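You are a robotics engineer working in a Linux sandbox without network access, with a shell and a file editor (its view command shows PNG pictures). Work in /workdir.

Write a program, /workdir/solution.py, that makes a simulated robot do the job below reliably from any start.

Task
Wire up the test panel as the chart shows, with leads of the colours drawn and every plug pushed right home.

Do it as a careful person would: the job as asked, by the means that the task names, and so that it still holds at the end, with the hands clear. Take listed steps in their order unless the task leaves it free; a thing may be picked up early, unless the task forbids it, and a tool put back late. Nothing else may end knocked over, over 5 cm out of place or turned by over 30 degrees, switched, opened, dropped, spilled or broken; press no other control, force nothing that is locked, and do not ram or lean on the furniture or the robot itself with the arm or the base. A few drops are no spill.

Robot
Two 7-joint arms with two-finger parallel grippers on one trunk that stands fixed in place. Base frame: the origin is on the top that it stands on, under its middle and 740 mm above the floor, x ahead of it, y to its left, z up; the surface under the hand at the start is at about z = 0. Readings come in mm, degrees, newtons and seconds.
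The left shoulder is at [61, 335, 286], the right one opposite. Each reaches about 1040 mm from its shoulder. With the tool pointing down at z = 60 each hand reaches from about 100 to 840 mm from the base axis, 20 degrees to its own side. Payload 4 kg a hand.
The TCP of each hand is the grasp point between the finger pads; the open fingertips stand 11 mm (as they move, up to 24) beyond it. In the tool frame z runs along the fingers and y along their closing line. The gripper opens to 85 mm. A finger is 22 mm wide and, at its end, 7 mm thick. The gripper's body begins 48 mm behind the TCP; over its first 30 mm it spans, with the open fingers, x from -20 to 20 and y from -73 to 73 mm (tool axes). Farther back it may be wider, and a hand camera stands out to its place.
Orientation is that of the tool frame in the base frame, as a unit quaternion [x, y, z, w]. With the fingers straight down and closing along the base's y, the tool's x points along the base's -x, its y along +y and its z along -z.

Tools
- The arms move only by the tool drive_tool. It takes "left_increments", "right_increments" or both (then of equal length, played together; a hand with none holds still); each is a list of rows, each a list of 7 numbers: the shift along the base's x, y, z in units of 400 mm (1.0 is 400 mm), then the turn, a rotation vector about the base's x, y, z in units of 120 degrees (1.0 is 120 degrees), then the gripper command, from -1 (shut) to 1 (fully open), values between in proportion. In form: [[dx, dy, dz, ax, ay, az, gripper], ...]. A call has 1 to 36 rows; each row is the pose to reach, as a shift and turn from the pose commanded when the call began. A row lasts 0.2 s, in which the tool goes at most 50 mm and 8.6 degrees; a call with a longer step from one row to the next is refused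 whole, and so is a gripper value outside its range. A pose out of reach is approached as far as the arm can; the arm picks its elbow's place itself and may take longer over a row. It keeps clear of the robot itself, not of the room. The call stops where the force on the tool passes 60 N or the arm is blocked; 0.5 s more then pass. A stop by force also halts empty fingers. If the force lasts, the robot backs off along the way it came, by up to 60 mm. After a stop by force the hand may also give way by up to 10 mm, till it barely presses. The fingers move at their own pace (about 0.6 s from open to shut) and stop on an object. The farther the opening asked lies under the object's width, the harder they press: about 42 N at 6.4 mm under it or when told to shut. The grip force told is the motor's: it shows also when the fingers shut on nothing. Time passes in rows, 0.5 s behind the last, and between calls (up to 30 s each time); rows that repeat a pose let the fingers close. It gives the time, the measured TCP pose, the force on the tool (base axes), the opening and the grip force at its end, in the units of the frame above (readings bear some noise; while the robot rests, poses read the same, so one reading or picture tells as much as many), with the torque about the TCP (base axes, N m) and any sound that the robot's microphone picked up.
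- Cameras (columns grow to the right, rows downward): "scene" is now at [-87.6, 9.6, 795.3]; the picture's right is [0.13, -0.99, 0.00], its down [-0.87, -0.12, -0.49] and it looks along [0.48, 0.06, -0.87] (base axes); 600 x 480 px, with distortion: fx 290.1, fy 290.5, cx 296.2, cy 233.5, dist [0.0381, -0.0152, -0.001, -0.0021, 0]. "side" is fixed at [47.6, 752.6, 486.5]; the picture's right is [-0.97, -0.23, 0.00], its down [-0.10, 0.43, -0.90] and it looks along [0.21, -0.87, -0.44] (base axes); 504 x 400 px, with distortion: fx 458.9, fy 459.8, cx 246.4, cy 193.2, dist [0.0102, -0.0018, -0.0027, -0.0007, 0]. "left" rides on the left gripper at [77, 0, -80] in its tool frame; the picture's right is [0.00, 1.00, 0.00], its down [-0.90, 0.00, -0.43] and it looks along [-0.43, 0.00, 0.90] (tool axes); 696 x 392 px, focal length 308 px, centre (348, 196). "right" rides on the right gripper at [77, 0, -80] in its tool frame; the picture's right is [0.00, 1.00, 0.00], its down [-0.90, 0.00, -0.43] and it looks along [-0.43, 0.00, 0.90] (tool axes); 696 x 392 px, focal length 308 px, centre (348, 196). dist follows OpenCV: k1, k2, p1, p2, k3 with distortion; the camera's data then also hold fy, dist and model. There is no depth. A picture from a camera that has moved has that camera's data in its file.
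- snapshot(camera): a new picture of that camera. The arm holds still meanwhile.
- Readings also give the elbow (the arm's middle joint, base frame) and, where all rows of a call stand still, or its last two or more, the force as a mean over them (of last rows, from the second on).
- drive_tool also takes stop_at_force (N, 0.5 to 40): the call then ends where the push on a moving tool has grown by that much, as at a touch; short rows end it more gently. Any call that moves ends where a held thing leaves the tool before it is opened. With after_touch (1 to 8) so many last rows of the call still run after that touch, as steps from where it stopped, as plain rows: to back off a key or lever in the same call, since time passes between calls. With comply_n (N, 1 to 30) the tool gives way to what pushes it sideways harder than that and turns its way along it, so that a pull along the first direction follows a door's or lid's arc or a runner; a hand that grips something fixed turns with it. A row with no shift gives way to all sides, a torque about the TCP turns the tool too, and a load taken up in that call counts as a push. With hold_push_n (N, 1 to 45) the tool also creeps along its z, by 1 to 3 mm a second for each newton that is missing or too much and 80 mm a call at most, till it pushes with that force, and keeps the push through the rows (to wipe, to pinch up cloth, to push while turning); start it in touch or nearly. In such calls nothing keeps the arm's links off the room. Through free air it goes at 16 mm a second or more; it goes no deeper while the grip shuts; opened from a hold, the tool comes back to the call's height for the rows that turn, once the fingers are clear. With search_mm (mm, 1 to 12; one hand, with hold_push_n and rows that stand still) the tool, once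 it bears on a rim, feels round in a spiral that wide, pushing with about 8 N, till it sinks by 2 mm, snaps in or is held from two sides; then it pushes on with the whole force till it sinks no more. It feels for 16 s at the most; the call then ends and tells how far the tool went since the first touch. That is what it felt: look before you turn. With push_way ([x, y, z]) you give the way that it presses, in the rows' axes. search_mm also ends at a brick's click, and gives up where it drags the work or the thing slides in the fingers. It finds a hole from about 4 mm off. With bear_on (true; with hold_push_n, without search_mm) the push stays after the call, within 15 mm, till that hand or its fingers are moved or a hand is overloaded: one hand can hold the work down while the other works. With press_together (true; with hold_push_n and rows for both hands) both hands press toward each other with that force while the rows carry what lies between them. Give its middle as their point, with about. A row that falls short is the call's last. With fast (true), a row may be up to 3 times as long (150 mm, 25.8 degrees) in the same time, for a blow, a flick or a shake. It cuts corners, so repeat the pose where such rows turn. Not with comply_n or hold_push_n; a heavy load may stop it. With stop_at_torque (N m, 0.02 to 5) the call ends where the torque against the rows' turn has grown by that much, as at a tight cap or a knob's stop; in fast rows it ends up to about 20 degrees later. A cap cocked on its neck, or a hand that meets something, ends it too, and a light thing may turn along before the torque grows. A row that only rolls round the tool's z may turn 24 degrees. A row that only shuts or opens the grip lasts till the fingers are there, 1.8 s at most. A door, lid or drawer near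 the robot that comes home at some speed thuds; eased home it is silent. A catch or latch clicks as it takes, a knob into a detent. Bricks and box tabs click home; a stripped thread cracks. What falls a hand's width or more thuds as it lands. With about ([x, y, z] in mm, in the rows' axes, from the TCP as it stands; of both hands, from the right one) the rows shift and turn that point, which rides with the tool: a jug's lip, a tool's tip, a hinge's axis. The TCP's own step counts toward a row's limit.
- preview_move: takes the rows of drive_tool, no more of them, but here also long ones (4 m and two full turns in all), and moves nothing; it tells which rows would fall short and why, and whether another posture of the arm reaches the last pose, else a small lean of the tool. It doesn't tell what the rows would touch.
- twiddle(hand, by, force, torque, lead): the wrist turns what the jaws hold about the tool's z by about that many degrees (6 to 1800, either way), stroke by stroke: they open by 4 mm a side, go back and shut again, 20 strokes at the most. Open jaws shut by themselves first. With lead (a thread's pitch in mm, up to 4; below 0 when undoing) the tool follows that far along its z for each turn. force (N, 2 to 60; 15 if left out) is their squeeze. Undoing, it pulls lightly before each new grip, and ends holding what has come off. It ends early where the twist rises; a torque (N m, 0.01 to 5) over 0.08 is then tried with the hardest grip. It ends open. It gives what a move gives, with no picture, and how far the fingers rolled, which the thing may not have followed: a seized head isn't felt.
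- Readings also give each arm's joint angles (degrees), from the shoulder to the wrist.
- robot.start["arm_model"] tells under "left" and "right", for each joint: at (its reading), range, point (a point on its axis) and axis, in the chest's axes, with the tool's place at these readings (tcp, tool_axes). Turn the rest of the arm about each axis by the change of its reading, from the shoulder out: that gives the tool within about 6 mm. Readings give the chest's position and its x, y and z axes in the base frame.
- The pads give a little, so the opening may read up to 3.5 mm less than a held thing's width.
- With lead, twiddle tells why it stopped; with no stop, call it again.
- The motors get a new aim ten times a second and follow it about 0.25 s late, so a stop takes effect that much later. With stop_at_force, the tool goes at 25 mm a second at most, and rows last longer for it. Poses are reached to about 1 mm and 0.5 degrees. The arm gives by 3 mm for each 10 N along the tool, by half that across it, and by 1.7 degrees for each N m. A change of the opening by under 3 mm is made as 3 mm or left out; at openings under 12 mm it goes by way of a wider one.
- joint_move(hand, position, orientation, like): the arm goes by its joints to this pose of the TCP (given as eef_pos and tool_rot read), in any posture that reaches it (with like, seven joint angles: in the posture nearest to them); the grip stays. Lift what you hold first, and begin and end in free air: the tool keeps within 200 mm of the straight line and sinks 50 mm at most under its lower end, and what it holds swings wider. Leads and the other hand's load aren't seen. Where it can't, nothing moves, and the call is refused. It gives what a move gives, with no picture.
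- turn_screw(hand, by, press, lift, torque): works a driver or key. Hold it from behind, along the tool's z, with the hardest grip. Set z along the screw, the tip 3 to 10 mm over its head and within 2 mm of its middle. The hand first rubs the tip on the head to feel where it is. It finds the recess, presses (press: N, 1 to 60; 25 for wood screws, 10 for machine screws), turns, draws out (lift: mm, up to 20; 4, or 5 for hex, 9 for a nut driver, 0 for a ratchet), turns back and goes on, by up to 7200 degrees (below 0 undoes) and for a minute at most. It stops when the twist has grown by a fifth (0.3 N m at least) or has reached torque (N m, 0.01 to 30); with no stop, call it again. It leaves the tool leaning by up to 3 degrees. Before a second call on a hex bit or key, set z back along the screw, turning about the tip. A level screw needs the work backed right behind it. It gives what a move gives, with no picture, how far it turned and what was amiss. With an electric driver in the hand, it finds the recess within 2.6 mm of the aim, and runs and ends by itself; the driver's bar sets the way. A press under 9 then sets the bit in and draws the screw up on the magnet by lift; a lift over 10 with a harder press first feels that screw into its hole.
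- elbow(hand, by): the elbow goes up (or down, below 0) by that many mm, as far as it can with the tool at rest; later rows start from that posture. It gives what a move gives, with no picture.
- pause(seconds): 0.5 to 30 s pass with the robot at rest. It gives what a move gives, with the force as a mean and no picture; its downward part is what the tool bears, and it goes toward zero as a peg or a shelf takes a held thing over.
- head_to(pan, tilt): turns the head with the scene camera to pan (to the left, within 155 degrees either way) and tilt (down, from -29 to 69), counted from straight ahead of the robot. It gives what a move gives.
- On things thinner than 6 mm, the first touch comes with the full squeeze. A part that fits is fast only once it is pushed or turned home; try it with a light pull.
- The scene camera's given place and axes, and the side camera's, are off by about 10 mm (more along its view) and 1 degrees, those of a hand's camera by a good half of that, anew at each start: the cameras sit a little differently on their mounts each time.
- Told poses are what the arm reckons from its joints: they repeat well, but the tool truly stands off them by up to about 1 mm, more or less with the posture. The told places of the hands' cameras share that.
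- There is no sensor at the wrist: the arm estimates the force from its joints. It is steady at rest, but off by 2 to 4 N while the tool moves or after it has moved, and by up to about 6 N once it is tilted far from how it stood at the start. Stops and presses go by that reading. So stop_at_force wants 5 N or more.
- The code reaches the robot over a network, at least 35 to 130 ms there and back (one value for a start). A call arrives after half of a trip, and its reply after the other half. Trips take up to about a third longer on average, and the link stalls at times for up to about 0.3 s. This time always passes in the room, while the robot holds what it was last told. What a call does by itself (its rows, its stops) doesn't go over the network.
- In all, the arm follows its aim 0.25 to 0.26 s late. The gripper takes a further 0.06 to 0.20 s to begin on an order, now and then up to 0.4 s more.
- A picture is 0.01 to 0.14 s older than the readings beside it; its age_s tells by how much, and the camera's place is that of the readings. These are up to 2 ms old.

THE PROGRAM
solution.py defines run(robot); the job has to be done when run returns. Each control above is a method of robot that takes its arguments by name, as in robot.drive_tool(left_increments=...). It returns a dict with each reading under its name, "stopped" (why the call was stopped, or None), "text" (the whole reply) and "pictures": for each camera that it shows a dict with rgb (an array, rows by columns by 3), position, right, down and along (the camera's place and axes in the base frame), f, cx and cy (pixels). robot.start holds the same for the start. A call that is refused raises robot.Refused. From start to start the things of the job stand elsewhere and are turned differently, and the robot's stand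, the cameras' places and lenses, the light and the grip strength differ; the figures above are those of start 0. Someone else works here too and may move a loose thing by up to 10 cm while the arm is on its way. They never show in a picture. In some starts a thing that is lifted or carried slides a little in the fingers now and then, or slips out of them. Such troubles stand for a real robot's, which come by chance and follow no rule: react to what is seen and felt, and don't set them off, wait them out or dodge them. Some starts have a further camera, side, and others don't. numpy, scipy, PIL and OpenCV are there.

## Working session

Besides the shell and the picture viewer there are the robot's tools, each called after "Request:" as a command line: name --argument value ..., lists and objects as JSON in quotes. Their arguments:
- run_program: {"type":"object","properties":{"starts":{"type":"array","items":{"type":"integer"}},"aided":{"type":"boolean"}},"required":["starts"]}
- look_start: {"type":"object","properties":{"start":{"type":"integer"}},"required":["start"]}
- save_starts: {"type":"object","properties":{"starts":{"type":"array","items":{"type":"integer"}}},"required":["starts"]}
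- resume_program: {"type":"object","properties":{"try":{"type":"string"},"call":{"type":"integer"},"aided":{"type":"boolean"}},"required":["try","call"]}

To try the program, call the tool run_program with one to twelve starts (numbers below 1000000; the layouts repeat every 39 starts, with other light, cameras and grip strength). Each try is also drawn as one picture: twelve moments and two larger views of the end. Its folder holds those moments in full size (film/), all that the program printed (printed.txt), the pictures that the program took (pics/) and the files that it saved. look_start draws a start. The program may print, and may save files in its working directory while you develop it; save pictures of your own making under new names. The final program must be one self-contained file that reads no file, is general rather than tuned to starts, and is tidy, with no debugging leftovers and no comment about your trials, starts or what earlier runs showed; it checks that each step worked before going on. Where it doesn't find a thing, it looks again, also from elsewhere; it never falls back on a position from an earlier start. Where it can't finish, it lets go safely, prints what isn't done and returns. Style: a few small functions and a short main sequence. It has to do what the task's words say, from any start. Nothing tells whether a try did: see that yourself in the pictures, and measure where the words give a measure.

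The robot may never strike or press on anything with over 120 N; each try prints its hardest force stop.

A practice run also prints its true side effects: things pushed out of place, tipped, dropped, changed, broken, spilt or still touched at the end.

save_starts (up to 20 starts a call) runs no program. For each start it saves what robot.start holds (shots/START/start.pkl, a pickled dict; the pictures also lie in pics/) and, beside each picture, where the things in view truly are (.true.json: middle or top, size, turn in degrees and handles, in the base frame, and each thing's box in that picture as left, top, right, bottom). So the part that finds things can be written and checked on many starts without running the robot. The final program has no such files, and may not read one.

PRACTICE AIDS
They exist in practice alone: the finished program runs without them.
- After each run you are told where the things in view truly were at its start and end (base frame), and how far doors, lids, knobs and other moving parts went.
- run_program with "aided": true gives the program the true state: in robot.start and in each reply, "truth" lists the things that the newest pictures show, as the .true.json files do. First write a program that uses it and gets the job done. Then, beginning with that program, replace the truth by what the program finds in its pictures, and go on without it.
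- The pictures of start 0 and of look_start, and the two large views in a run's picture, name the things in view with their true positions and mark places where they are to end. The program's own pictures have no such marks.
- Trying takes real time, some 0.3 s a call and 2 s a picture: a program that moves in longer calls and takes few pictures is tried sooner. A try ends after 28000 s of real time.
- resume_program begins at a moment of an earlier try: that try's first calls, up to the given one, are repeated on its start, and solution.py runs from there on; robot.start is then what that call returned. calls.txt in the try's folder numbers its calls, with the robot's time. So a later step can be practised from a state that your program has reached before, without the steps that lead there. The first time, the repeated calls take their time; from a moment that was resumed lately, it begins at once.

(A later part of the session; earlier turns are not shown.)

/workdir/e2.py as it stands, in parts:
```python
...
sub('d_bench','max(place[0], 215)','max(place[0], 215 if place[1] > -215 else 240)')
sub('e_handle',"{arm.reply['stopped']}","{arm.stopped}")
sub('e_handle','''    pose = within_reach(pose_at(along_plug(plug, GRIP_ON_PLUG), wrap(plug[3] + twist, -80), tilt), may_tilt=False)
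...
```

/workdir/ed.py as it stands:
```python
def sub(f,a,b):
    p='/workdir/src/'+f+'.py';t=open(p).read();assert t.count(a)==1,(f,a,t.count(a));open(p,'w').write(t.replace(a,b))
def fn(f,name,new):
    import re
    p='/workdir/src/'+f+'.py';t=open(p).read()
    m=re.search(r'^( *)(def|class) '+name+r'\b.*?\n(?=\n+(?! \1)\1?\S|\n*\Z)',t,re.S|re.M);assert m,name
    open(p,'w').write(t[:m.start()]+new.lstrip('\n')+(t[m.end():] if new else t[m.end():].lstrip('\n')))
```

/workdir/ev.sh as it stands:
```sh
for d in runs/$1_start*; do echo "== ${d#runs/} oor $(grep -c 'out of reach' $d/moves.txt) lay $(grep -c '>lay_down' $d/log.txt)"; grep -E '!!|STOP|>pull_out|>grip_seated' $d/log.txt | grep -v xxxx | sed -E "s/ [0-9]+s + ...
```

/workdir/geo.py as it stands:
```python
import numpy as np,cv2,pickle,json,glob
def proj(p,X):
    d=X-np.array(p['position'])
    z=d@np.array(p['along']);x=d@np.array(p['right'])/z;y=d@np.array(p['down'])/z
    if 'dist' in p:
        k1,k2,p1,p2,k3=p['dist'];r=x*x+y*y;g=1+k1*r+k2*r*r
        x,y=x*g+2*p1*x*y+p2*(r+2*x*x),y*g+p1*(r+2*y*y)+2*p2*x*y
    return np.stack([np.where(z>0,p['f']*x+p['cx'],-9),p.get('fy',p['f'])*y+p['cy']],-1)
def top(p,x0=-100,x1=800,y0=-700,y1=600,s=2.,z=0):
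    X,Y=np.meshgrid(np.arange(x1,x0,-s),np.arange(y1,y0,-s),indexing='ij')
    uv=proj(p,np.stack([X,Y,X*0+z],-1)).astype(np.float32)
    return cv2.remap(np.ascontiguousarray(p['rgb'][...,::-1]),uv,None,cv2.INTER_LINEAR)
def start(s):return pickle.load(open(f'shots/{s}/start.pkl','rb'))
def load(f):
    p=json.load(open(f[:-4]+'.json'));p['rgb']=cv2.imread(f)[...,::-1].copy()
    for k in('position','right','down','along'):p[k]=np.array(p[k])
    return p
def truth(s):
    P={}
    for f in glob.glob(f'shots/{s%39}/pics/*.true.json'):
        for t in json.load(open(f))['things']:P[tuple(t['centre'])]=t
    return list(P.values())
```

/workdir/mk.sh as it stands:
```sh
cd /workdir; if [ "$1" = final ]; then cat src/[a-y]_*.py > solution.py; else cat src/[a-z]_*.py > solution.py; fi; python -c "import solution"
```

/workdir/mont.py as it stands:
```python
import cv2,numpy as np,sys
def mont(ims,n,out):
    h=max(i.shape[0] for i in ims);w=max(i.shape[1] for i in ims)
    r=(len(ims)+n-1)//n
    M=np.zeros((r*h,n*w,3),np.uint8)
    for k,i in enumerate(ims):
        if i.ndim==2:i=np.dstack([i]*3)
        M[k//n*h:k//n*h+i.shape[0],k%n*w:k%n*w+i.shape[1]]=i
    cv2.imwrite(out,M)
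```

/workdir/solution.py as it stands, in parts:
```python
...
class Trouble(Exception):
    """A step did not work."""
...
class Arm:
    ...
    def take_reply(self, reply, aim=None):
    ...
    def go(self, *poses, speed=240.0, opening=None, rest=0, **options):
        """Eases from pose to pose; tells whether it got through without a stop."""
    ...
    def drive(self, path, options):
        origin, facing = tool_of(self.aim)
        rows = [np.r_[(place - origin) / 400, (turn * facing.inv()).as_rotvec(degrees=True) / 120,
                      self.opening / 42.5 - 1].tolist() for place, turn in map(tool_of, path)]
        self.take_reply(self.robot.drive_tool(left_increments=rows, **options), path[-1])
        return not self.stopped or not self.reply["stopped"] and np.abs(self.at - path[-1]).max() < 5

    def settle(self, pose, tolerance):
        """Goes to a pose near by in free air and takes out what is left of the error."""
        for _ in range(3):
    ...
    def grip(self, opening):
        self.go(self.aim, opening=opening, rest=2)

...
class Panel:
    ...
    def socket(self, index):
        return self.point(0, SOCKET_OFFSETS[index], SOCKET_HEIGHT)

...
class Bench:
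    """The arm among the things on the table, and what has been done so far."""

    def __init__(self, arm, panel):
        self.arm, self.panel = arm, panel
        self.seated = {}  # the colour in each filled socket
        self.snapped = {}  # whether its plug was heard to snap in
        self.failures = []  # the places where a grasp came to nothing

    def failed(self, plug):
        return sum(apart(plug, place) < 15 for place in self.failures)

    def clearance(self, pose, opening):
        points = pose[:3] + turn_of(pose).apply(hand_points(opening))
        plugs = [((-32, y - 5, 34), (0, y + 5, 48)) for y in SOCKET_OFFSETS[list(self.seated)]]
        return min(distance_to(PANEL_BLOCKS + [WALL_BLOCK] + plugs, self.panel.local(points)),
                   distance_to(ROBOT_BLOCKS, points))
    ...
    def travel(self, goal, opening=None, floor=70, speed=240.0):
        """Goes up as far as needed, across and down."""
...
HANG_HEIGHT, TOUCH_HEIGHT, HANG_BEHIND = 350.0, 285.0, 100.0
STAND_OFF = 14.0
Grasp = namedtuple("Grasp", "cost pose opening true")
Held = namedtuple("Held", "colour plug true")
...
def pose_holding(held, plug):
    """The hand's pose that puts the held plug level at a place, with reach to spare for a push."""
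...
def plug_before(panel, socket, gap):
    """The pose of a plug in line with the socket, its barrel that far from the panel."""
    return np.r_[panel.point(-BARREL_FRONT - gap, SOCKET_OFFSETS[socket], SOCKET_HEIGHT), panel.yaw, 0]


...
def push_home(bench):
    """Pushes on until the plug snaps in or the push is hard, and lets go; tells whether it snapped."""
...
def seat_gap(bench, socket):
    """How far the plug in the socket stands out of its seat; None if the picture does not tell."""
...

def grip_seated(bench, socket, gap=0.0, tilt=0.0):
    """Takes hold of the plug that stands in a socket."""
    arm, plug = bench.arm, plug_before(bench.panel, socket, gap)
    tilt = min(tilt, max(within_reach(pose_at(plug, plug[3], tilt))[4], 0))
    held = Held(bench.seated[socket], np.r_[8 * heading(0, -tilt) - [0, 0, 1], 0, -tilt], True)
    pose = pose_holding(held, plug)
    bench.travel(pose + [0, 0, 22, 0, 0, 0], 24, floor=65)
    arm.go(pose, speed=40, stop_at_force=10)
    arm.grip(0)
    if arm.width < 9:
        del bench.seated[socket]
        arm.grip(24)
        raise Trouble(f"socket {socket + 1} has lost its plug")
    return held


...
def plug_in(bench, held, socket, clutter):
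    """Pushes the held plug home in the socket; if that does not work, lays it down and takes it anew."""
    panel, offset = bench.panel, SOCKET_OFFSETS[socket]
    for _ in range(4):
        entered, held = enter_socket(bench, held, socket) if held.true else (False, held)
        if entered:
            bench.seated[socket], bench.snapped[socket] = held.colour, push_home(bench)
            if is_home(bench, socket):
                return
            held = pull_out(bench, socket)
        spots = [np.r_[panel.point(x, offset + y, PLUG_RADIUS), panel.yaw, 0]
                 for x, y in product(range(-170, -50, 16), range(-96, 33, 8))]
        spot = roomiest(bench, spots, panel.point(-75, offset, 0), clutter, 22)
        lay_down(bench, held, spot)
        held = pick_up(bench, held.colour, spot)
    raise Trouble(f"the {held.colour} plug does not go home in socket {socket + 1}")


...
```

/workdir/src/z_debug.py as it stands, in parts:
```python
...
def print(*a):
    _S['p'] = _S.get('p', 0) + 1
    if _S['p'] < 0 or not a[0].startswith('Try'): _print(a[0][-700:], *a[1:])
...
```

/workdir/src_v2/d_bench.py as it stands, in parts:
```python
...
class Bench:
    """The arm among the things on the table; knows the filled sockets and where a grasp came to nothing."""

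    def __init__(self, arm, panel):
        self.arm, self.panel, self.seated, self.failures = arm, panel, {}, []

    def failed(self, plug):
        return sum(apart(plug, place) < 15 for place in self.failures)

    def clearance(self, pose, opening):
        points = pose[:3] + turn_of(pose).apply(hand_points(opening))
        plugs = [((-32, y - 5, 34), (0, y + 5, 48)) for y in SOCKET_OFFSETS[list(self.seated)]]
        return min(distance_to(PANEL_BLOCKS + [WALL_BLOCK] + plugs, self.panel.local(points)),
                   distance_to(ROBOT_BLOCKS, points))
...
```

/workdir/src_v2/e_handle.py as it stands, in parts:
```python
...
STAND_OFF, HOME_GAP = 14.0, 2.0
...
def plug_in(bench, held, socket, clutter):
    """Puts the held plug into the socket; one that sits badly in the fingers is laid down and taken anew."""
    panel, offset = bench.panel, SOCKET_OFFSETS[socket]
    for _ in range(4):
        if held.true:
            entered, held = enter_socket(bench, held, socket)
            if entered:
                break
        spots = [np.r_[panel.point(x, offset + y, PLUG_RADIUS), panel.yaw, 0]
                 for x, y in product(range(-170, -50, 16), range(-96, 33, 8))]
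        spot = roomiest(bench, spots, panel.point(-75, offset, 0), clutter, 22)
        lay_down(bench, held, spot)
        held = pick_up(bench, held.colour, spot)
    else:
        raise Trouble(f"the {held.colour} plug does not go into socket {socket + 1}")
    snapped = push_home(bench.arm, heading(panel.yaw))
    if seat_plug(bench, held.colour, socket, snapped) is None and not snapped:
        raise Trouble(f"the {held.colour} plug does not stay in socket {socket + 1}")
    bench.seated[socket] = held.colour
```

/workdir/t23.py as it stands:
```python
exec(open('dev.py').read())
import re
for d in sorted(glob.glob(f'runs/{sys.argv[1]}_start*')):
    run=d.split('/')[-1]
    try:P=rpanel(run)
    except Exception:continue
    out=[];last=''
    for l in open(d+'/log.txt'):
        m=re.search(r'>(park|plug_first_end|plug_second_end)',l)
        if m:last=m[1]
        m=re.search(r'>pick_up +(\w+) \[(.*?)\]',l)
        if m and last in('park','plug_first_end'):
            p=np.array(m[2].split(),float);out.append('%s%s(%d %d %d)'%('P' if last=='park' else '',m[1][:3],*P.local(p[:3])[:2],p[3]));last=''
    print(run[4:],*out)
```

```bash
cd /workdir && python - <<'EOF'
from ed import *
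sub('d_bench','''    """The arm among the things on the table, and what has been done so far."""

    def __init__(self, arm, panel):
        self.arm, self.panel = arm, panel
        self.seated = {}  # the colour in each filled socket
        self.snapped = {}  # whether its plug was heard to snap in
        self.failures = []  # the places where a grasp came to nothing
''','''    """The arm among the things on the table; knows the filled sockets and where a grasp came to nothing."""

    def __init__(self, arm, panel):
        self.arm, self.panel, self.seated, self.failures = arm, panel, {}, []
''')
sub('e_handle','STAND_OFF = 14.0','STAND_OFF, HOME_GAP = 14.0, 1.1')
fn('e_handle','is_home','''
def is_home(bench, socket, snapped=True):
    """Looks whether the plug is home, more strictly if it did not snap in; in doubt pushes it once more."""
    gap = seat_gap(bench, socket)
    if snapped and gap is not None and gap < HOME_GAP:
        return True
    grip_seated(bench, socket, gap or 0.0)
    snapped_now, gap = push_home(bench), seat_gap(bench, socket)
    if gap is None:
        return snapped or snapped_now
    return gap < HOME_GAP + 0.8 * snapped
''')
fn('e_handle','grip_seated','''
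def grip_seated(bench, socket, gap=0.0):
    """Takes hold of the plug that stands in a socket."""
    arm, held = bench.arm, Held(bench.seated[socket], np.r_[8.0, 0, -1, 0, 0], True)
    pose = pose_holding(held, plug_before(bench.panel, socket, gap))
    bench.travel(pose + [0, 0, 22, 0, 0, 0], 24, floor=65)
    arm.go(pose, speed=40, stop_at_force=10)
    arm.grip(0)
    if arm.width < 9:
        del bench.seated[socket]
        arm.grip(24)
        raise Trouble(f"socket {socket + 1} has lost its plug")
    return held
''')
sub('e_handle','''            bench.seated[socket], bench.snapped[socket] = held.colour, push_home(bench)
            if is_home(bench, socket):
''','''            bench.seated[socket] = held.colour
            if is_home(bench, socket, snapped=push_home(bench)):
''')
sub('a_base','''        self.take_reply(self.robot.drive_tool(left_increments=rows, **options), path[-1])
        return not self.stopped or not self.reply["stopped"] and np.abs(self.at - path[-1]).max() < 5
''','''        self.take_reply(self.robot.drive_tool(left_increments=rows, **options), path[-1])
        if self.stopped == "out of reach":
            return np.abs(self.at - path[-1]).max() < 5
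        return not self.stopped
''')
EOF
sh mk.sh; awk 'length>120{print FILENAME": "FNR}' src/[a-y]*.py; python -m pyflakes solution.py 2>&1 | head -5
```

```text
python3.13: No module named pyflakes
```

Request:
run_program --starts '[80,86,91,93,100,107,108,101,102,103]'

```text
start 80: the program ran to its end; ended at 850 s after 519 calls; force stops 0; side effects: none; picture: runs/018_start80/film.png
truly, at the start (base frame, mm): red patch lead middle [220.0, 283.0, 3.0]; red banana plug middle [299.0, 349.0, 6.0], turned -66.0 degrees; red banana plug middle [322.0, 296.0, 6.0], turned -66.0 degrees; red patch lead middle [169.0, -82.0, 3.0]; red banana plug middle [252.0, -22.0, 6.0], turned -71.0 degrees; red banana plug middle [271.0, -77.0, 6.0], turned -71.0 degrees; yellow patch lead middle [191.0, -240.0, 3.0]; yellow banana plug middle [293.0, -258.0, 6.0], turned -116.0 degrees; yellow banana plug middle [267.0, -310.0, 6.0], turned -116.0 degrees; yellow patch lead middle [160.0, 19.0, 3.0]; yellow banana plug middle [245.0, 77.0, 6.0], turned -72.0 degrees; yellow banana plug middle [263.0, 22.0, 6.0], turned -72.0 degrees; blue patch lead middle [139.0, 195.0, 3.0]; blue banana plug middle [237.0, 226.0, 6.0], turned -89.0 degrees; blue banana plug middle [238.0, 168.0, 6.0], turned -89.0 degrees; black patch lead middle [184.0, -156.0, 3.0]
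truly, at the end (base frame, mm): red patch lead middle [219.0, 170.0, 20.0]; red banana plug middle [313.0, 208.0, 42.0], turned -90.0 degrees; red banana plug middle [313.0, 132.0, 42.0], turned -90.0 degrees; red patch lead middle [220.0, 113.0, 22.0]; red banana plug middle [313.0, 172.0, 42.0], turned -90.0 degrees; red banana plug middle [313.0, 56.0, 42.0], turned -90.0 degrees; yellow patch lead middle [228.0, -25.0, 32.0]; yellow banana plug middle [313.0, 20.0, 42.0], turned 90.0 degrees; yellow banana plug middle [313.0, -96.0, 42.0], turned 89.0 degrees; yellow patch lead middle [219.0, -162.0, 28.0]; yellow banana plug middle [313.0, -132.0, 42.0], turned 90.0 degrees; yellow banana plug middle [313.0, -208.0, 42.0], turned -91.0 degrees; blue patch lead middle [222.0, -107.0, 28.0]; blue banana plug middle [313.0, -56.0, 42.0], turned 91.0 degrees; blue banana plug middle [313.0, -172.0, 42.0], turned 93.0 degrees; black patch lead middle [232.0, 42.0, 25.0]
end 519 849.6 66

start 86: the program ran to its end; ended at 864 s after 527 calls; force stops 0; side effects: none; picture: runs/018_start86/film.png
truly, at the start (base frame, mm): red patch lead middle [371.0, 344.0, 3.0]; red banana plug middle [468.0, 311.0, 6.0], turned -125.0 degrees; red banana plug middle [435.0, 264.0, 6.0], turned -125.0 degrees; red patch lead middle [216.0, -128.0, 3.0]; red banana plug middle [305.0, -77.0, 6.0], turned -77.0 degrees; red banana plug middle [318.0, -133.0, 6.0], turned -77.0 degrees; yellow patch lead middle [301.0, -328.0, 3.0]; yellow banana plug middle [402.0, -348.0, 6.0], turned -118.0 degrees; yellow banana plug middle [375.0, -400.0, 6.0], turned -118.0 degrees; yellow patch lead middle [250.0, 6.0, 3.0]; yellow banana plug middle [350.0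, 30.0, 6.0], turned -93.0 degrees; yellow banana plug middle [347.0, -28.0, 6.0], turned -93.0 degrees; blue patch lead middle [268.0, 132.0, 3.0]; blue banana plug middle [364.0, 169.0, 6.0], turned -85.0 degrees; blue banana plug middle [369.0, 111.0, 6.0], turned -85.0 degrees; black patch lead middle [293.0, -170.0, 3.0]
truly, at the end (base frame, mm): red patch lead middle [319.0, 121.0, 20.0]; red banana plug middle [413.0, 158.0, 42.0], turned -90.0 degrees; red banana plug middle [413.0, 82.0, 42.0], turned -90.0 degrees; red patch lead middle [319.0, 64.0, 24.0]; red banana plug middle [413.0, 122.0, 42.0], turned -90.0 degrees; red banana plug middle [413.0, 6.0, 42.0], turned -90.0 degrees; yellow patch lead middle [334.0, -84.0, 22.0]; yellow banana plug middle [413.0, -146.0, 42.0], turned -90.0 degrees; yellow banana plug middle [413.0, -30.0, 42.0], turned -90.0 degrees; yellow patch lead middle [319.0, -212.0, 25.0]; yellow banana plug middle [413.0, -182.0, 42.0], turned 87.0 degrees; yellow banana plug middle [413.0, -258.0, 42.0], turned -89.0 degrees; blue patch lead middle [321.0, -163.0, 21.0]; blue banana plug middle [413.0, -106.0, 42.0], turned -90.0 degrees; blue banana plug middle [413.0, -222.0, 42.0], turned -90.0 degrees; black patch lead middle [383.0, -15.0, 32.0]
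end 527 864.0 58

start 91: the program ran to its end; ended at 850 s after 533 calls; force stops 0; side effects: none; picture: runs/018_start91/film.png
truly, at the start (base frame, mm): red patch lead middle [258.0, 273.0, 3.0]; red banana plug middle [339.0, 337.0, 6.0], turned -68.0 degrees; red banana plug middle [360.0, 283.0, 6.0], turned -68.0 degrees; red patch lead middle [177.0, -56.0, 3.0]; red banana plug middle [267.0, -8.0, 6.0], turned -78.0 degrees; red banana plug middle [279.0, -64.0, 6.0], turned -78.0 degrees; yellow patch lead middle [175.0, -253.0, 4.0]; yellow banana plug middle [273.0, -282.0, 6.0], turned -121.0 degrees; yellow banana plug middle [244.0, -329.0, 6.0], turned -126.0 degrees; yellow patch lead middle [139.0, 58.0, 3.0]; yellow banana plug middle [231.0, 104.0, 6.0], turned -80.0 degrees; yellow banana plug middle [241.0, 47.0, 6.0], turned -80.0 degrees; blue patch lead middle [125.0, 209.0, 3.0]; blue banana plug middle [226.0, 226.0, 6.0], turned -97.0 degrees; blue banana plug middle [219.0, 168.0, 6.0], turned -97.0 degrees; black patch lead middle [157.0, -183.0, 3.0]
truly, at the end (base frame, mm): red patch lead middle [221.0, 114.0, 21.0]; red banana plug middle [313.0, 172.0, 42.0], turned -90.0 degrees; red banana plug middle [313.0, 56.0, 42.0], turned -90.0 degrees; red patch lead middle [219.0, 168.0, 20.0]; red banana plug middle [313.0, 208.0, 42.0], turned -90.0 degrees; red banana plug middle [313.0, 132.0, 42.0], turned -90.0 degrees; yellow patch lead middle [220.0, -38.0, 23.0]; yellow banana plug middle [313.0, 20.0, 42.0], turned -90.0 degrees; yellow banana plug middle [313.0, -96.0, 42.0], turned -90.0 degrees; yellow patch lead middle [219.0, -163.0, 28.0]; yellow banana plug middle [313.0, -132.0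, 42.0], turned 90.0 degrees; yellow banana plug middle [313.0, -208.0, 42.0], turned -91.0 degrees; blue patch lead middle [222.0, -109.0, 29.0]; blue banana plug middle [313.0, -56.0, 42.0], turned 90.0 degrees; blue banana plug middle [313.0, -172.0, 42.0], turned 90.0 degrees; black patch lead middle [221.0, 39.0, 20.0]
end 533 850.1 60

start 93: the program ran to its end; ended at 800 s after 510 calls; force stops 0; side effects: none; picture: runs/018_start93/film.png
truly, at the start (base frame, mm): red patch lead middle [317.0, 200.0, 3.0]; red banana plug middle [403.0, 256.0, 6.0], turned -73.0 degrees; red banana plug middle [420.0, 200.0, 6.0], turned -73.0 degrees; red patch lead middle [227.0, -158.0, 3.0]; red banana plug middle [322.0, -117.0, 6.0], turned -83.0 degrees; red banana plug middle [329.0, -174.0, 6.0], turned -83.0 degrees; yellow patch lead middle [203.0, -429.0, 3.0]; yellow banana plug middle [286.0, -367.0, 6.0], turned -70.0 degrees; yellow banana plug middle [306.0, -421.0, 6.0], turned -70.0 degrees; yellow patch lead middle [271.0, -46.0, 3.0]; yellow banana plug middle [366.0, -7.0, 6.0], turned -84.0 degrees; yellow banana plug middle [372.0, -65.0, 6.0], turned -84.0 degrees; blue patch lead middle [247.0, 29.0, 3.0]; blue banana plug middle [326.0, 95.0, 6.0], turned -67.0 degrees; blue banana plug middle [349.0, 41.0, 6.0], turned -67.0 degrees; black patch lead middle [220.0, -242.0, 3.0]
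truly, at the end (base frame, mm): red patch lead middle [320.0, 15.0, 21.0]; red banana plug middle [413.0, 72.0, 42.0], turned -90.0 degrees; red banana plug middle [413.0, -44.0, 42.0], turned -90.0 degrees; red patch lead middle [319.0, 68.0, 20.0]; red banana plug middle [413.0, 108.0, 42.0], turned -90.0 degrees; red banana plug middle [413.0, 32.0, 42.0], turned -90.0 degrees; yellow patch lead middle [320.0, -137.0, 22.0]; yellow banana plug middle [413.0, -80.0, 42.0], turned -90.0 degrees; yellow banana plug middle [413.0, -196.0, 42.0], turned -90.0 degrees; yellow patch lead middle [319.0, -262.0, 28.0]; yellow banana plug middle [413.0, -232.0, 42.0], turned 90.0 degrees; yellow banana plug middle [413.0, -308.0, 42.0], turned -88.0 degrees; blue patch lead middle [321.0, -208.0, 27.0]; blue banana plug middle [413.0, -156.0, 42.0], turned 90.0 degrees; blue banana plug middle [413.0, -272.0, 42.0], turned -87.0 degrees; black patch lead middle [320.0, -62.0, 21.0]
end 510 800.5 54

start 100: the program ran to its end; ended at 824 s after 514 calls; force stops 0; side effects: none; picture: runs/018_start100/film.png
truly, at the start (base frame, mm): red patch lead middle [326.0, 206.0, 3.0]; red banana plug middle [421.0, 245.0, 6.0], turned -84.0 degrees; red banana plug middle [427.0, 187.0, 6.0], turned -84.0 degrees; red patch lead middle [223.0, -128.0, 3.0]; red banana plug middle [326.0, -136.0, 6.0], turned -111.0 degrees; red banana plug middle [305.0, -190.0, 6.0], turned -111.0 degrees; yellow patch lead middle [269.0, -438.0, 3.0]; yellow banana plug middle [359.0, -389.0, 6.0], turned -78.0 degrees; yellow banana plug middle [372.0, -446.0, 6.0], turned -78.0 degrees; yellow patch lead middle [231.0, -17.0, 3.0]; yellow banana plug middle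 [334.0, -19.0, 6.0], turned -108.0 degrees; yellow banana plug middle [317.0, -74.0, 6.0], turned -108.0 degrees; blue patch lead middle [186.0, 91.0, 3.0]; blue banana plug middle [288.0, 80.0, 6.0], turned -112.0 degrees; blue banana plug middle [266.0, 27.0, 6.0], turned -112.0 degrees; black patch lead middle [267.0, -301.0, 3.0]
truly, at the end (base frame, mm): red patch lead middle [319.0, 70.0, 20.0]; red banana plug middle [413.0, 108.0, 42.0], turned -90.0 degrees; red banana plug middle [413.0, 32.0, 42.0], turned -90.0 degrees; red patch lead middle [320.0, 14.0, 21.0]; red banana plug middle [413.0, 72.0, 42.0], turned -90.0 degrees; red banana plug middle [413.0, -44.0, 42.0], turned -90.0 degrees; yellow patch lead middle [320.0, -137.0, 22.0]; yellow banana plug middle [413.0, -80.0, 42.0], turned -90.0 degrees; yellow banana plug middle [413.0, -196.0, 42.0], turned -90.0 degrees; yellow patch lead middle [319.0, -262.0, 28.0]; yellow banana plug middle [413.0, -232.0, 42.0], turned 90.0 degrees; yellow banana plug middle [413.0, -308.0, 42.0], turned -86.0 degrees; blue patch lead middle [321.0, -208.0, 26.0]; blue banana plug middle [413.0, -156.0, 42.0], turned 90.0 degrees; blue banana plug middle [413.0, -272.0, 42.0], turned -88.0 degrees; black patch lead middle [321.0, -61.0, 21.0]
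end 514 823.6 58

start 107: the program ran to its end; ended at 839 s after 514 calls; force stops 0; side effects: none; picture: runs/018_start107/film.png
truly, at the start (base frame, mm): red patch lead middle [207.0, 197.0, 3.0]; red banana plug middle [302.0, 235.0, 6.0], turned -84.0 degrees; red banana plug middle [308.0, 178.0, 6.0], turned -84.0 degrees; red patch lead middle [246.0, -101.0, 3.0]; red banana plug middle [348.0, -94.0, 6.0], turned -102.0 degrees; red banana plug middle [336.0, -150.0, 6.0], turned -102.0 degrees; yellow patch lead middle [331.0, -350.0, 3.0]; yellow banana plug middle [433.0, -336.0, 6.0], turned -98.0 degrees; yellow banana plug middle [424.0, -393.0, 6.0], turned -98.0 degrees; yellow patch lead middle [209.0, 10.0, 3.0]; yellow banana plug middle [311.0, 21.0, 6.0], turned -100.0 degrees; yellow banana plug middle [301.0, -36.0, 6.0], turned -100.0 degrees; blue patch lead middle [275.0, 94.0, 3.0]; blue banana plug middle [371.0, 131.0, 6.0], turned -85.0 degrees; blue banana plug middle [376.0, 73.0, 6.0], turned -85.0 degrees; black patch lead middle [265.0, -227.0, 3.0]
truly, at the end (base frame, mm): red patch lead middle [319.0, 120.0, 20.0]; red banana plug middle [413.0, 158.0, 42.0], turned -90.0 degrees; red banana plug middle [413.0, 82.0, 42.0], turned -90.0 degrees; red patch lead middle [320.0, 65.0, 21.0]; red banana plug middle [413.0, 122.0, 42.0], turned -90.0 degrees; red banana plug middle [413.0, 6.0, 42.0], turned -90.0 degrees; yellow patch lead middle [332.0, -86.0, 25.0]; yellow banana plug middle [413.0, -146.0, 42.0], turned -90.0 degrees; yellow banana plug middle [413.0, -30.0, 42.0], turned -90.0 degrees; yellow patch lead middle [319.0, -214.0, 20.0]; yellow banana plug middle [413.0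, -182.0, 42.0], turned -90.0 degrees; yellow banana plug middle [413.0, -258.0, 42.0], turned -90.0 degrees; blue patch lead middle [321.0, -159.0, 26.0]; blue banana plug middle [413.0, -106.0, 42.0], turned 90.0 degrees; blue banana plug middle [413.0, -222.0, 42.0], turned -89.0 degrees; black patch lead middle [321.0, -12.0, 21.0]
end 514 838.6 70

start 108: the program ran to its end; ended at 977 s after 612 calls; force stops 0; side effects: none; picture: runs/018_start108/film.png
truly, at the start (base frame, mm): red patch lead middle [162.0, 224.0, 3.0]; red banana plug middle [224.0, 305.0, 6.0], turned -54.0 degrees; red banana plug middle [258.0, 258.0, 6.0], turned -54.0 degrees; red patch lead middle [81.0, -127.0, 4.0]; red banana plug middle [178.0, -80.0, 6.0], turned -79.0 degrees; red banana plug middle [176.0, -135.0, 6.0], turned -74.0 degrees; yellow patch lead middle [198.0, -347.0, 3.0]; yellow banana plug middle [299.0, -328.0, 6.0], turned -96.0 degrees; yellow banana plug middle [294.0, -386.0, 6.0], turned -96.0 degrees; yellow patch lead middle [141.0, -9.0, 3.0]; yellow banana plug middle [236.0, 30.0, 6.0], turned -84.0 degrees; yellow banana plug middle [242.0, -27.0, 6.0], turned -84.0 degrees; blue patch lead middle [51.0, 116.0, 3.0]; blue banana plug middle [151.0, 138.0, 6.0], turned -94.0 degrees; blue banana plug middle [147.0, 80.0, 6.0], turned -94.0 degrees; black patch lead middle [110.0, -195.0, 4.0]
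truly, at the end (base frame, mm): red patch lead middle [169.0, 119.0, 20.0]; red banana plug middle [263.0, 158.0, 42.0], turned -90.0 degrees; red banana plug middle [263.0, 82.0, 42.0], turned -90.0 degrees; red patch lead middle [170.0, 62.0, 22.0]; red banana plug middle [263.0, 122.0, 42.0], turned -90.0 degrees; red banana plug middle [263.0, 6.0, 42.0], turned -90.0 degrees; yellow patch lead middle [187.0, -109.0, 32.0]; yellow banana plug middle [262.0, -146.0, 42.0], turned -90.0 degrees; yellow banana plug middle [263.0, -30.0, 42.0], turned -90.0 degrees; yellow patch lead middle [168.0, -213.0, 27.0]; yellow banana plug middle [263.0, -182.0, 42.0], turned 90.0 degrees; yellow banana plug middle [263.0, -258.0, 42.0], turned -89.0 degrees; blue patch lead middle [175.0, -163.0, 25.0]; blue banana plug middle [263.0, -106.0, 42.0], turned 90.0 degrees; blue banana plug middle [263.0, -222.0, 42.0], turned -44.0 degrees; black patch lead middle [182.0, -9.0, 24.0]
end 612 976.8 81

start 101: the program ran to its end; ended at 846 s after 512 calls; force stops 0; side effects: none; picture: runs/018_start101/film.png
truly, at the start (base frame, mm): red patch lead middle [326.0, 358.0, 3.0]; red banana plug middle [429.0, 369.0, 6.0], turned -100.0 degrees; red banana plug middle [418.0, 312.0, 6.0], turned -100.0 degrees; red patch lead middle [263.0, -77.0, 3.0]; red banana plug middle [355.0, -32.0, 6.0], turned -80.0 degrees; red banana plug middle [365.0, -89.0, 6.0], turned -80.0 degrees; yellow patch lead middle [213.0, -345.0, 3.0]; yellow banana plug middle [290.0, -277.0, 6.0], turned -65.0 degrees; yellow banana plug middle [315.0, -329.0, 6.0], turned -65.0 degrees; yellow patch lead middle [215.0, 62.0, 3.0]; yellow banana plug middle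 [317.0, 74.0, 6.0], turned -100.0 degrees; yellow banana plug middle [307.0, 17.0, 6.0], turned -99.0 degrees; blue patch lead middle [260.0, 188.0, 3.0]; blue banana plug middle [363.0, 182.0, 6.0], turned -110.0 degrees; blue banana plug middle [344.0, 127.0, 6.0], turned -110.0 degrees; black patch lead middle [281.0, -168.0, 3.0]
truly, at the end (base frame, mm): red patch lead middle [319.0, 170.0, 20.0]; red banana plug middle [413.0, 208.0, 42.0], turned -90.0 degrees; red banana plug middle [413.0, 132.0, 42.0], turned -90.0 degrees; red patch lead middle [320.0, 114.0, 21.0]; red banana plug middle [413.0, 172.0, 42.0], turned -90.0 degrees; red banana plug middle [413.0, 56.0, 42.0], turned -90.0 degrees; yellow patch lead middle [320.0, -38.0, 22.0]; yellow banana plug middle [413.0, 20.0, 42.0], turned -90.0 degrees; yellow banana plug middle [413.0, -96.0, 42.0], turned -90.0 degrees; yellow patch lead middle [318.0, -162.0, 26.0]; yellow banana plug middle [413.0, -132.0, 42.0], turned 88.0 degrees; yellow banana plug middle [413.0, -208.0, 42.0], turned -90.0 degrees; blue patch lead middle [321.0, -109.0, 26.0]; blue banana plug middle [413.0, -56.0, 42.0], turned 90.0 degrees; blue banana plug middle [413.0, -172.0, 42.0], turned -89.0 degrees; black patch lead middle [321.0, 39.0, 21.0]
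end 512 845.5 59

start 102: the program ran to its end; ended at 819 s after 504 calls; force stops 0; side effects: none; picture: runs/018_start102/film.png
truly, at the start (base frame, mm): red patch lead middle [284.0, 326.0, 3.0]; red banana plug middle [385.0, 346.0, 6.0], turned -95.0 degrees; red banana plug middle [380.0, 288.0, 6.0], turned -95.0 degrees; red patch lead middle [137.0, -35.0, 3.0]; red banana plug middle [239.0, -17.0, 6.0], turned -96.0 degrees; red banana plug middle [232.0, -75.0, 6.0], turned -96.0 degrees; yellow patch lead middle [300.0, -267.0, 3.0]; yellow banana plug middle [396.0, -302.0, 6.0], turned -127.0 degrees; yellow banana plug middle [362.0, -349.0, 6.0], turned -127.0 degrees; yellow patch lead middle [170.0, 75.0, 3.0]; yellow banana plug middle [273.0, 87.0, 6.0], turned -101.0 degrees; yellow banana plug middle [262.0, 30.0, 6.0], turned -101.0 degrees; blue patch lead middle [169.0, 154.0, 3.0]; blue banana plug middle [263.0, 196.0, 6.0], turned -81.0 degrees; blue banana plug middle [272.0, 138.0, 6.0], turned -82.0 degrees; black patch lead middle [86.0, -146.0, 3.0]
truly, at the end (base frame, mm): red patch lead middle [228.0, 176.0, 21.0]; red banana plug middle [313.0, 132.0, 42.0], turned -90.0 degrees; red banana plug middle [313.0, 208.0, 42.0], turned -90.0 degrees; red patch lead middle [221.0, 115.0, 21.0]; red banana plug middle [313.0, 172.0, 42.0], turned -90.0 degrees; red banana plug middle [313.0, 56.0, 42.0], turned -90.0 degrees; yellow patch lead middle [232.0, -37.0, 25.0]; yellow banana plug middle [313.0, -96.0, 42.0], turned -90.0 degrees; yellow banana plug middle [313.0, 20.0, 42.0], turned -90.0 degrees; yellow patch lead middle [219.0, -162.0, 29.0]; yellow banana plug middle [313.0,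 -132.0, 42.0], turned 90.0 degrees; yellow banana plug middle [313.0, -208.0, 42.0], turned -89.0 degrees; blue patch lead middle [221.0, -109.0, 27.0]; blue banana plug middle [313.0, -56.0, 42.0], turned 90.0 degrees; blue banana plug middle [313.0, -172.0, 42.0], turned -88.0 degrees; black patch lead middle [220.0, 38.0, 21.0]
end 504 818.9 61

start 103: the program ran to its end; ended at 792 s after 504 calls; force stops 0; side effects: none; picture: runs/018_start103/film.png
truly, at the start (base frame, mm): red patch lead middle [237.0, 370.0, 3.0]; red banana plug middle [340.0, 370.0, 6.0], turned -107.0 degrees; red banana plug middle [323.0, 314.0, 6.0], turned -107.0 degrees; red patch lead middle [228.0, 42.0, 3.0]; red banana plug middle [330.0, 33.0, 6.0], turned -111.0 degrees; red banana plug middle [309.0, -21.0, 6.0], turned -111.0 degrees; yellow patch lead middle [216.0, -232.0, 3.0]; yellow banana plug middle [317.0, -210.0, 6.0], turned -94.0 degrees; yellow banana plug middle [312.0, -268.0, 6.0], turned -94.0 degrees; yellow patch lead middle [249.0, 157.0, 3.0]; yellow banana plug middle [351.0, 150.0, 6.0], turned -111.0 degrees; yellow banana plug middle [331.0, 95.0, 6.0], turned -111.0 degrees; blue patch lead middle [288.0, 250.0, 3.0]; blue banana plug middle [389.0, 267.0, 6.0], turned -97.0 degrees; blue banana plug middle [382.0, 209.0, 6.0], turned -97.0 degrees; black patch lead middle [205.0, -83.0, 3.0]
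truly, at the end (base frame, mm): red patch lead middle [319.0, 221.0, 20.0]; red banana plug middle [413.0, 258.0, 42.0], turned -90.0 degrees; red banana plug middle [413.0, 182.0, 42.0], turned -90.0 degrees; red patch lead middle [320.0, 165.0, 21.0]; red banana plug middle [413.0, 222.0, 42.0], turned -90.0 degrees; red banana plug middle [413.0, 106.0, 42.0], turned -90.0 degrees; yellow patch lead middle [320.0, 11.0, 22.0]; yellow banana plug middle [413.0, 70.0, 42.0], turned -90.0 degrees; yellow banana plug middle [413.0, -46.0, 42.0], turned -90.0 degrees; yellow patch lead middle [318.0, -113.0, 28.0]; yellow banana plug middle [413.0, -82.0, 42.0], turned 90.0 degrees; yellow banana plug middle [413.0, -158.0, 42.0], turned -88.0 degrees; blue patch lead middle [321.0, -59.0, 27.0]; blue banana plug middle [413.0, -6.0, 42.0], turned 90.0 degrees; blue banana plug middle [413.0, -122.0, 42.0], turned -92.0 degrees; black patch lead middle [320.0, 89.0, 21.0]
end 504 791.8 62
```

```bash
cd /workdir; sh ev.sh 018 5; python t23.py 018; cat > t27.py <<'EOF'
import glob,re,sys
for d in sorted(glob.glob(f'runs/{sys.argv[1]}_start*')):
    t=open(d+'/log.txt').read()
    print(d[5:],'snaps',len(re.findall('push_home.*True',t)),'no',len(re.findall('push_home.*False',t)),*[g[:-1] for g in re.findall(r'=seat_gap +\d+ -> (\S+)',t)[-12:]][::-1])
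EOF
python t27.py 018; ls runs/018_start108/film
```

```text
== 018_start100 oor 0 lay 2
== 018_start101 oor 0 lay 2
== 018_start102 oor 0 lay 2
== 018_start103 oor 0 lay 2
== 018_start107 oor 0 lay 2
322 STOP : it sank and bears again, or is held from two  [0.4 0.6 0.1]
392 STOP : it sank and bears again, or is held from two  [-1.2 0.0 -0.6]
== 018_start108 oor 0 lay 4
114 >grip_seated  0 1.37
406 STOP : the arm was blocked; the commanded pose is no [-2.6 13.5 -3.8]
408 STOP : the arm was blocked; the commanded pose is no [-4.0 15.0 -1.9]
411 STOP : the arm was blocked; the commanded pose is no [-5.3 13.6 -2.4]
421 STOP : the arm was blocked; the commanded pose is no [3.1 9.3 2.6]
== 018_start80 oor 0 lay 3
399 STOP : it sank and bears again, or is held from two  [-1.6 0.1 -0.9]
== 018_start86 oor 0 lay 2
281 !! pick_up ('the fingers did not close on the yellow plug')
== 018_start91 oor 0 lay 2
283 !! pick_up ('the fingers did not close on the yellow plug')
452 STOP : it sank and bears again, or is held from two  [0.1 2.2 -0.4]
== 018_start93 oor 0 lay 2
start100 Pyel(-92 81 -18) Pblu(-137 179 -24) red(-4 344 6) red(-101 -36 -24) bla(-59 -175 0) yel(-66 -289 12) blu(190 400 -12) yel(189 471 -6)
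start101 Pyel(-108 72 -12) Pblu(-61 180 -18) red(3 368 -12) red(-71 -32 12) bla(-29 -169 -12) yel(-136 -278 24) blu(189 411 -6) yel(187 471 -12)
start102 Pyel(-52 85 -12) Pblu(-62 196 12) red(55 290 0) red(-85 -18 -6) bla(-137 -131 -6) yel(36 -349 -36) blu(189 470 -6) yel(188 400 -6)
start103 Pyel(-73 101 -18) Pblu(-35 216 -6) red(-86 319 -18) red(-97 -16 -24) bla(-117 -124 -12) yel(-108 -260 -6) blu(187 381 -6) yel(190 470 -6)
start107 Pyel(-114 71 -12) Pblu(-53 180 6) red(-122 285 6) red(-77 -44 -12) bla(-63 -144 0) yel(0 -342 -6) blu(190 380 -6) yel(192 474 -30)
start108 Pyel(-39 80 6) Pblu(-123 188 -6) red(-49 355 36) red(-96 -30 12) bla(-70 -185 -48) yel(18 -337 -6) blu(190 388 -6) yel(190 450 -6)
start80 Pyel(-80 76 18) Pblu(-88 225 0) red(-26 349 24) red(-74 -23 18) bla(-28 -182 0) yel(-31 -258 -24) blu(188 379 -6) yel(190 441 -6)
start86 Pyel(-74 80 0) Pblu(-60 218 6) red(43 362 -30) red(-121 -27 12) bla(-28 -142 -6) yel(-22 -299 -30) yel(-51 -350 -30) blu(192 384 -42) yel(192 471 -12)
start91 Pyel(-94 104 12) Pblu(-99 226 -6) red(-59 -6 12) red(15 337 24) bla(-65 -148 6) yel(-76 -283 -60) yel(-56 -267 -72) blu(187 389 -12) yel(188 462 -6)
start93 Pyel(-59 93 6) Pblu(-99 195 24) red(-104 -17 6) red(-22 356 18) bla(-103 -126 -6) yel(-141 -268 18) blu(190 390 -6) yel(188 460 -6)
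018_start100 snaps 12 no 0 -0.6 -0.7 -0.5 -0.5 -0.5 -0.6 -0.2 -0.7 -0.3 -0.4 -0.3 -0.2
018_start101 snaps 12 no 0 -0.7 -0.9 -0.8 -0.8 -0.4 -0.7 -0.3 -0.5 -0.3 -0.6 -0.2 -0.3
018_start102 snaps 12 no 0 -0.4 -0.2 -0.2 -0.2 -0.3 -0.2 -0.2 -0.7 -0.5 -0.4 -0.4 -0.3
018_start103 snaps 12 no 0 -0.5 -0.2 -0.0 -0.4 -0.3 -0.6 -0.5 -0.5 -0.8 -0.6 -0.6 -0.2
018_start107 snaps 12 no 0 -0.3 -0.7 -0.7 -0.4 -0.3 -0.3 0.0 -0.2 -0.3 -0.2 0.0 0.6
018_start108 snaps 12 no 1 -0.5 -0.7 -0.3 -0.4 -0.4 -0.3 -0.5 -0.5 0.3 -0.4 -0.2 -0.0
018_start80 snaps 12 no 0 -0.8 -0.9 -0.8 -0.6 -0.2 -0.2 -0.2 -0.4 -0.1 -0.1 -0.5 -0.0
018_start86 snaps 12 no 0 -0.8 -0.5 -0.5 -0.8 -0.4 -0.4 -0.0 -0.6 -0.3 -0.6 -0.6 0.0
018_start91 snaps 12 no 0 -0.1 -0.2 0.1 -0.5 -0.3 -0.2 -0.0 -0.1 -0.2 -0.1 -0.2 -0.3
018_start93 snaps 12 no 0 -0.4 -0.2 -0.3 -0.5 -0.2 -0.6 -0.2 -0.5 -0.6 -0.3 -0.2 -0.0
00_0s.png
01_44s.png
02_79s.png
03_114s.png
04_161s.png
05_241s.png
06_300s.png
07_421s.png
08_522s.png
09_666s.png
10_917s.png
11_977s.png
```

```bash
cd /workdir && cat > t28.py <<'EOF'
exec(open('dev.py').read())
ims=[]
for d in sorted(glob.glob(f'runs/{sys.argv[1]}_start*')):
    im=cv2.imread(d+'/film.png');print(im.shape) if not ims else 0
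    f=sorted(glob.glob(d+'/film/*.png'))[-1];im=cv2.imread(f);print(im.shape) if not ims else 0
    ims.append(im)
EOF
python t28.py 018
```

```text
(1000, 1280, 3)
(400, 640, 3)
```

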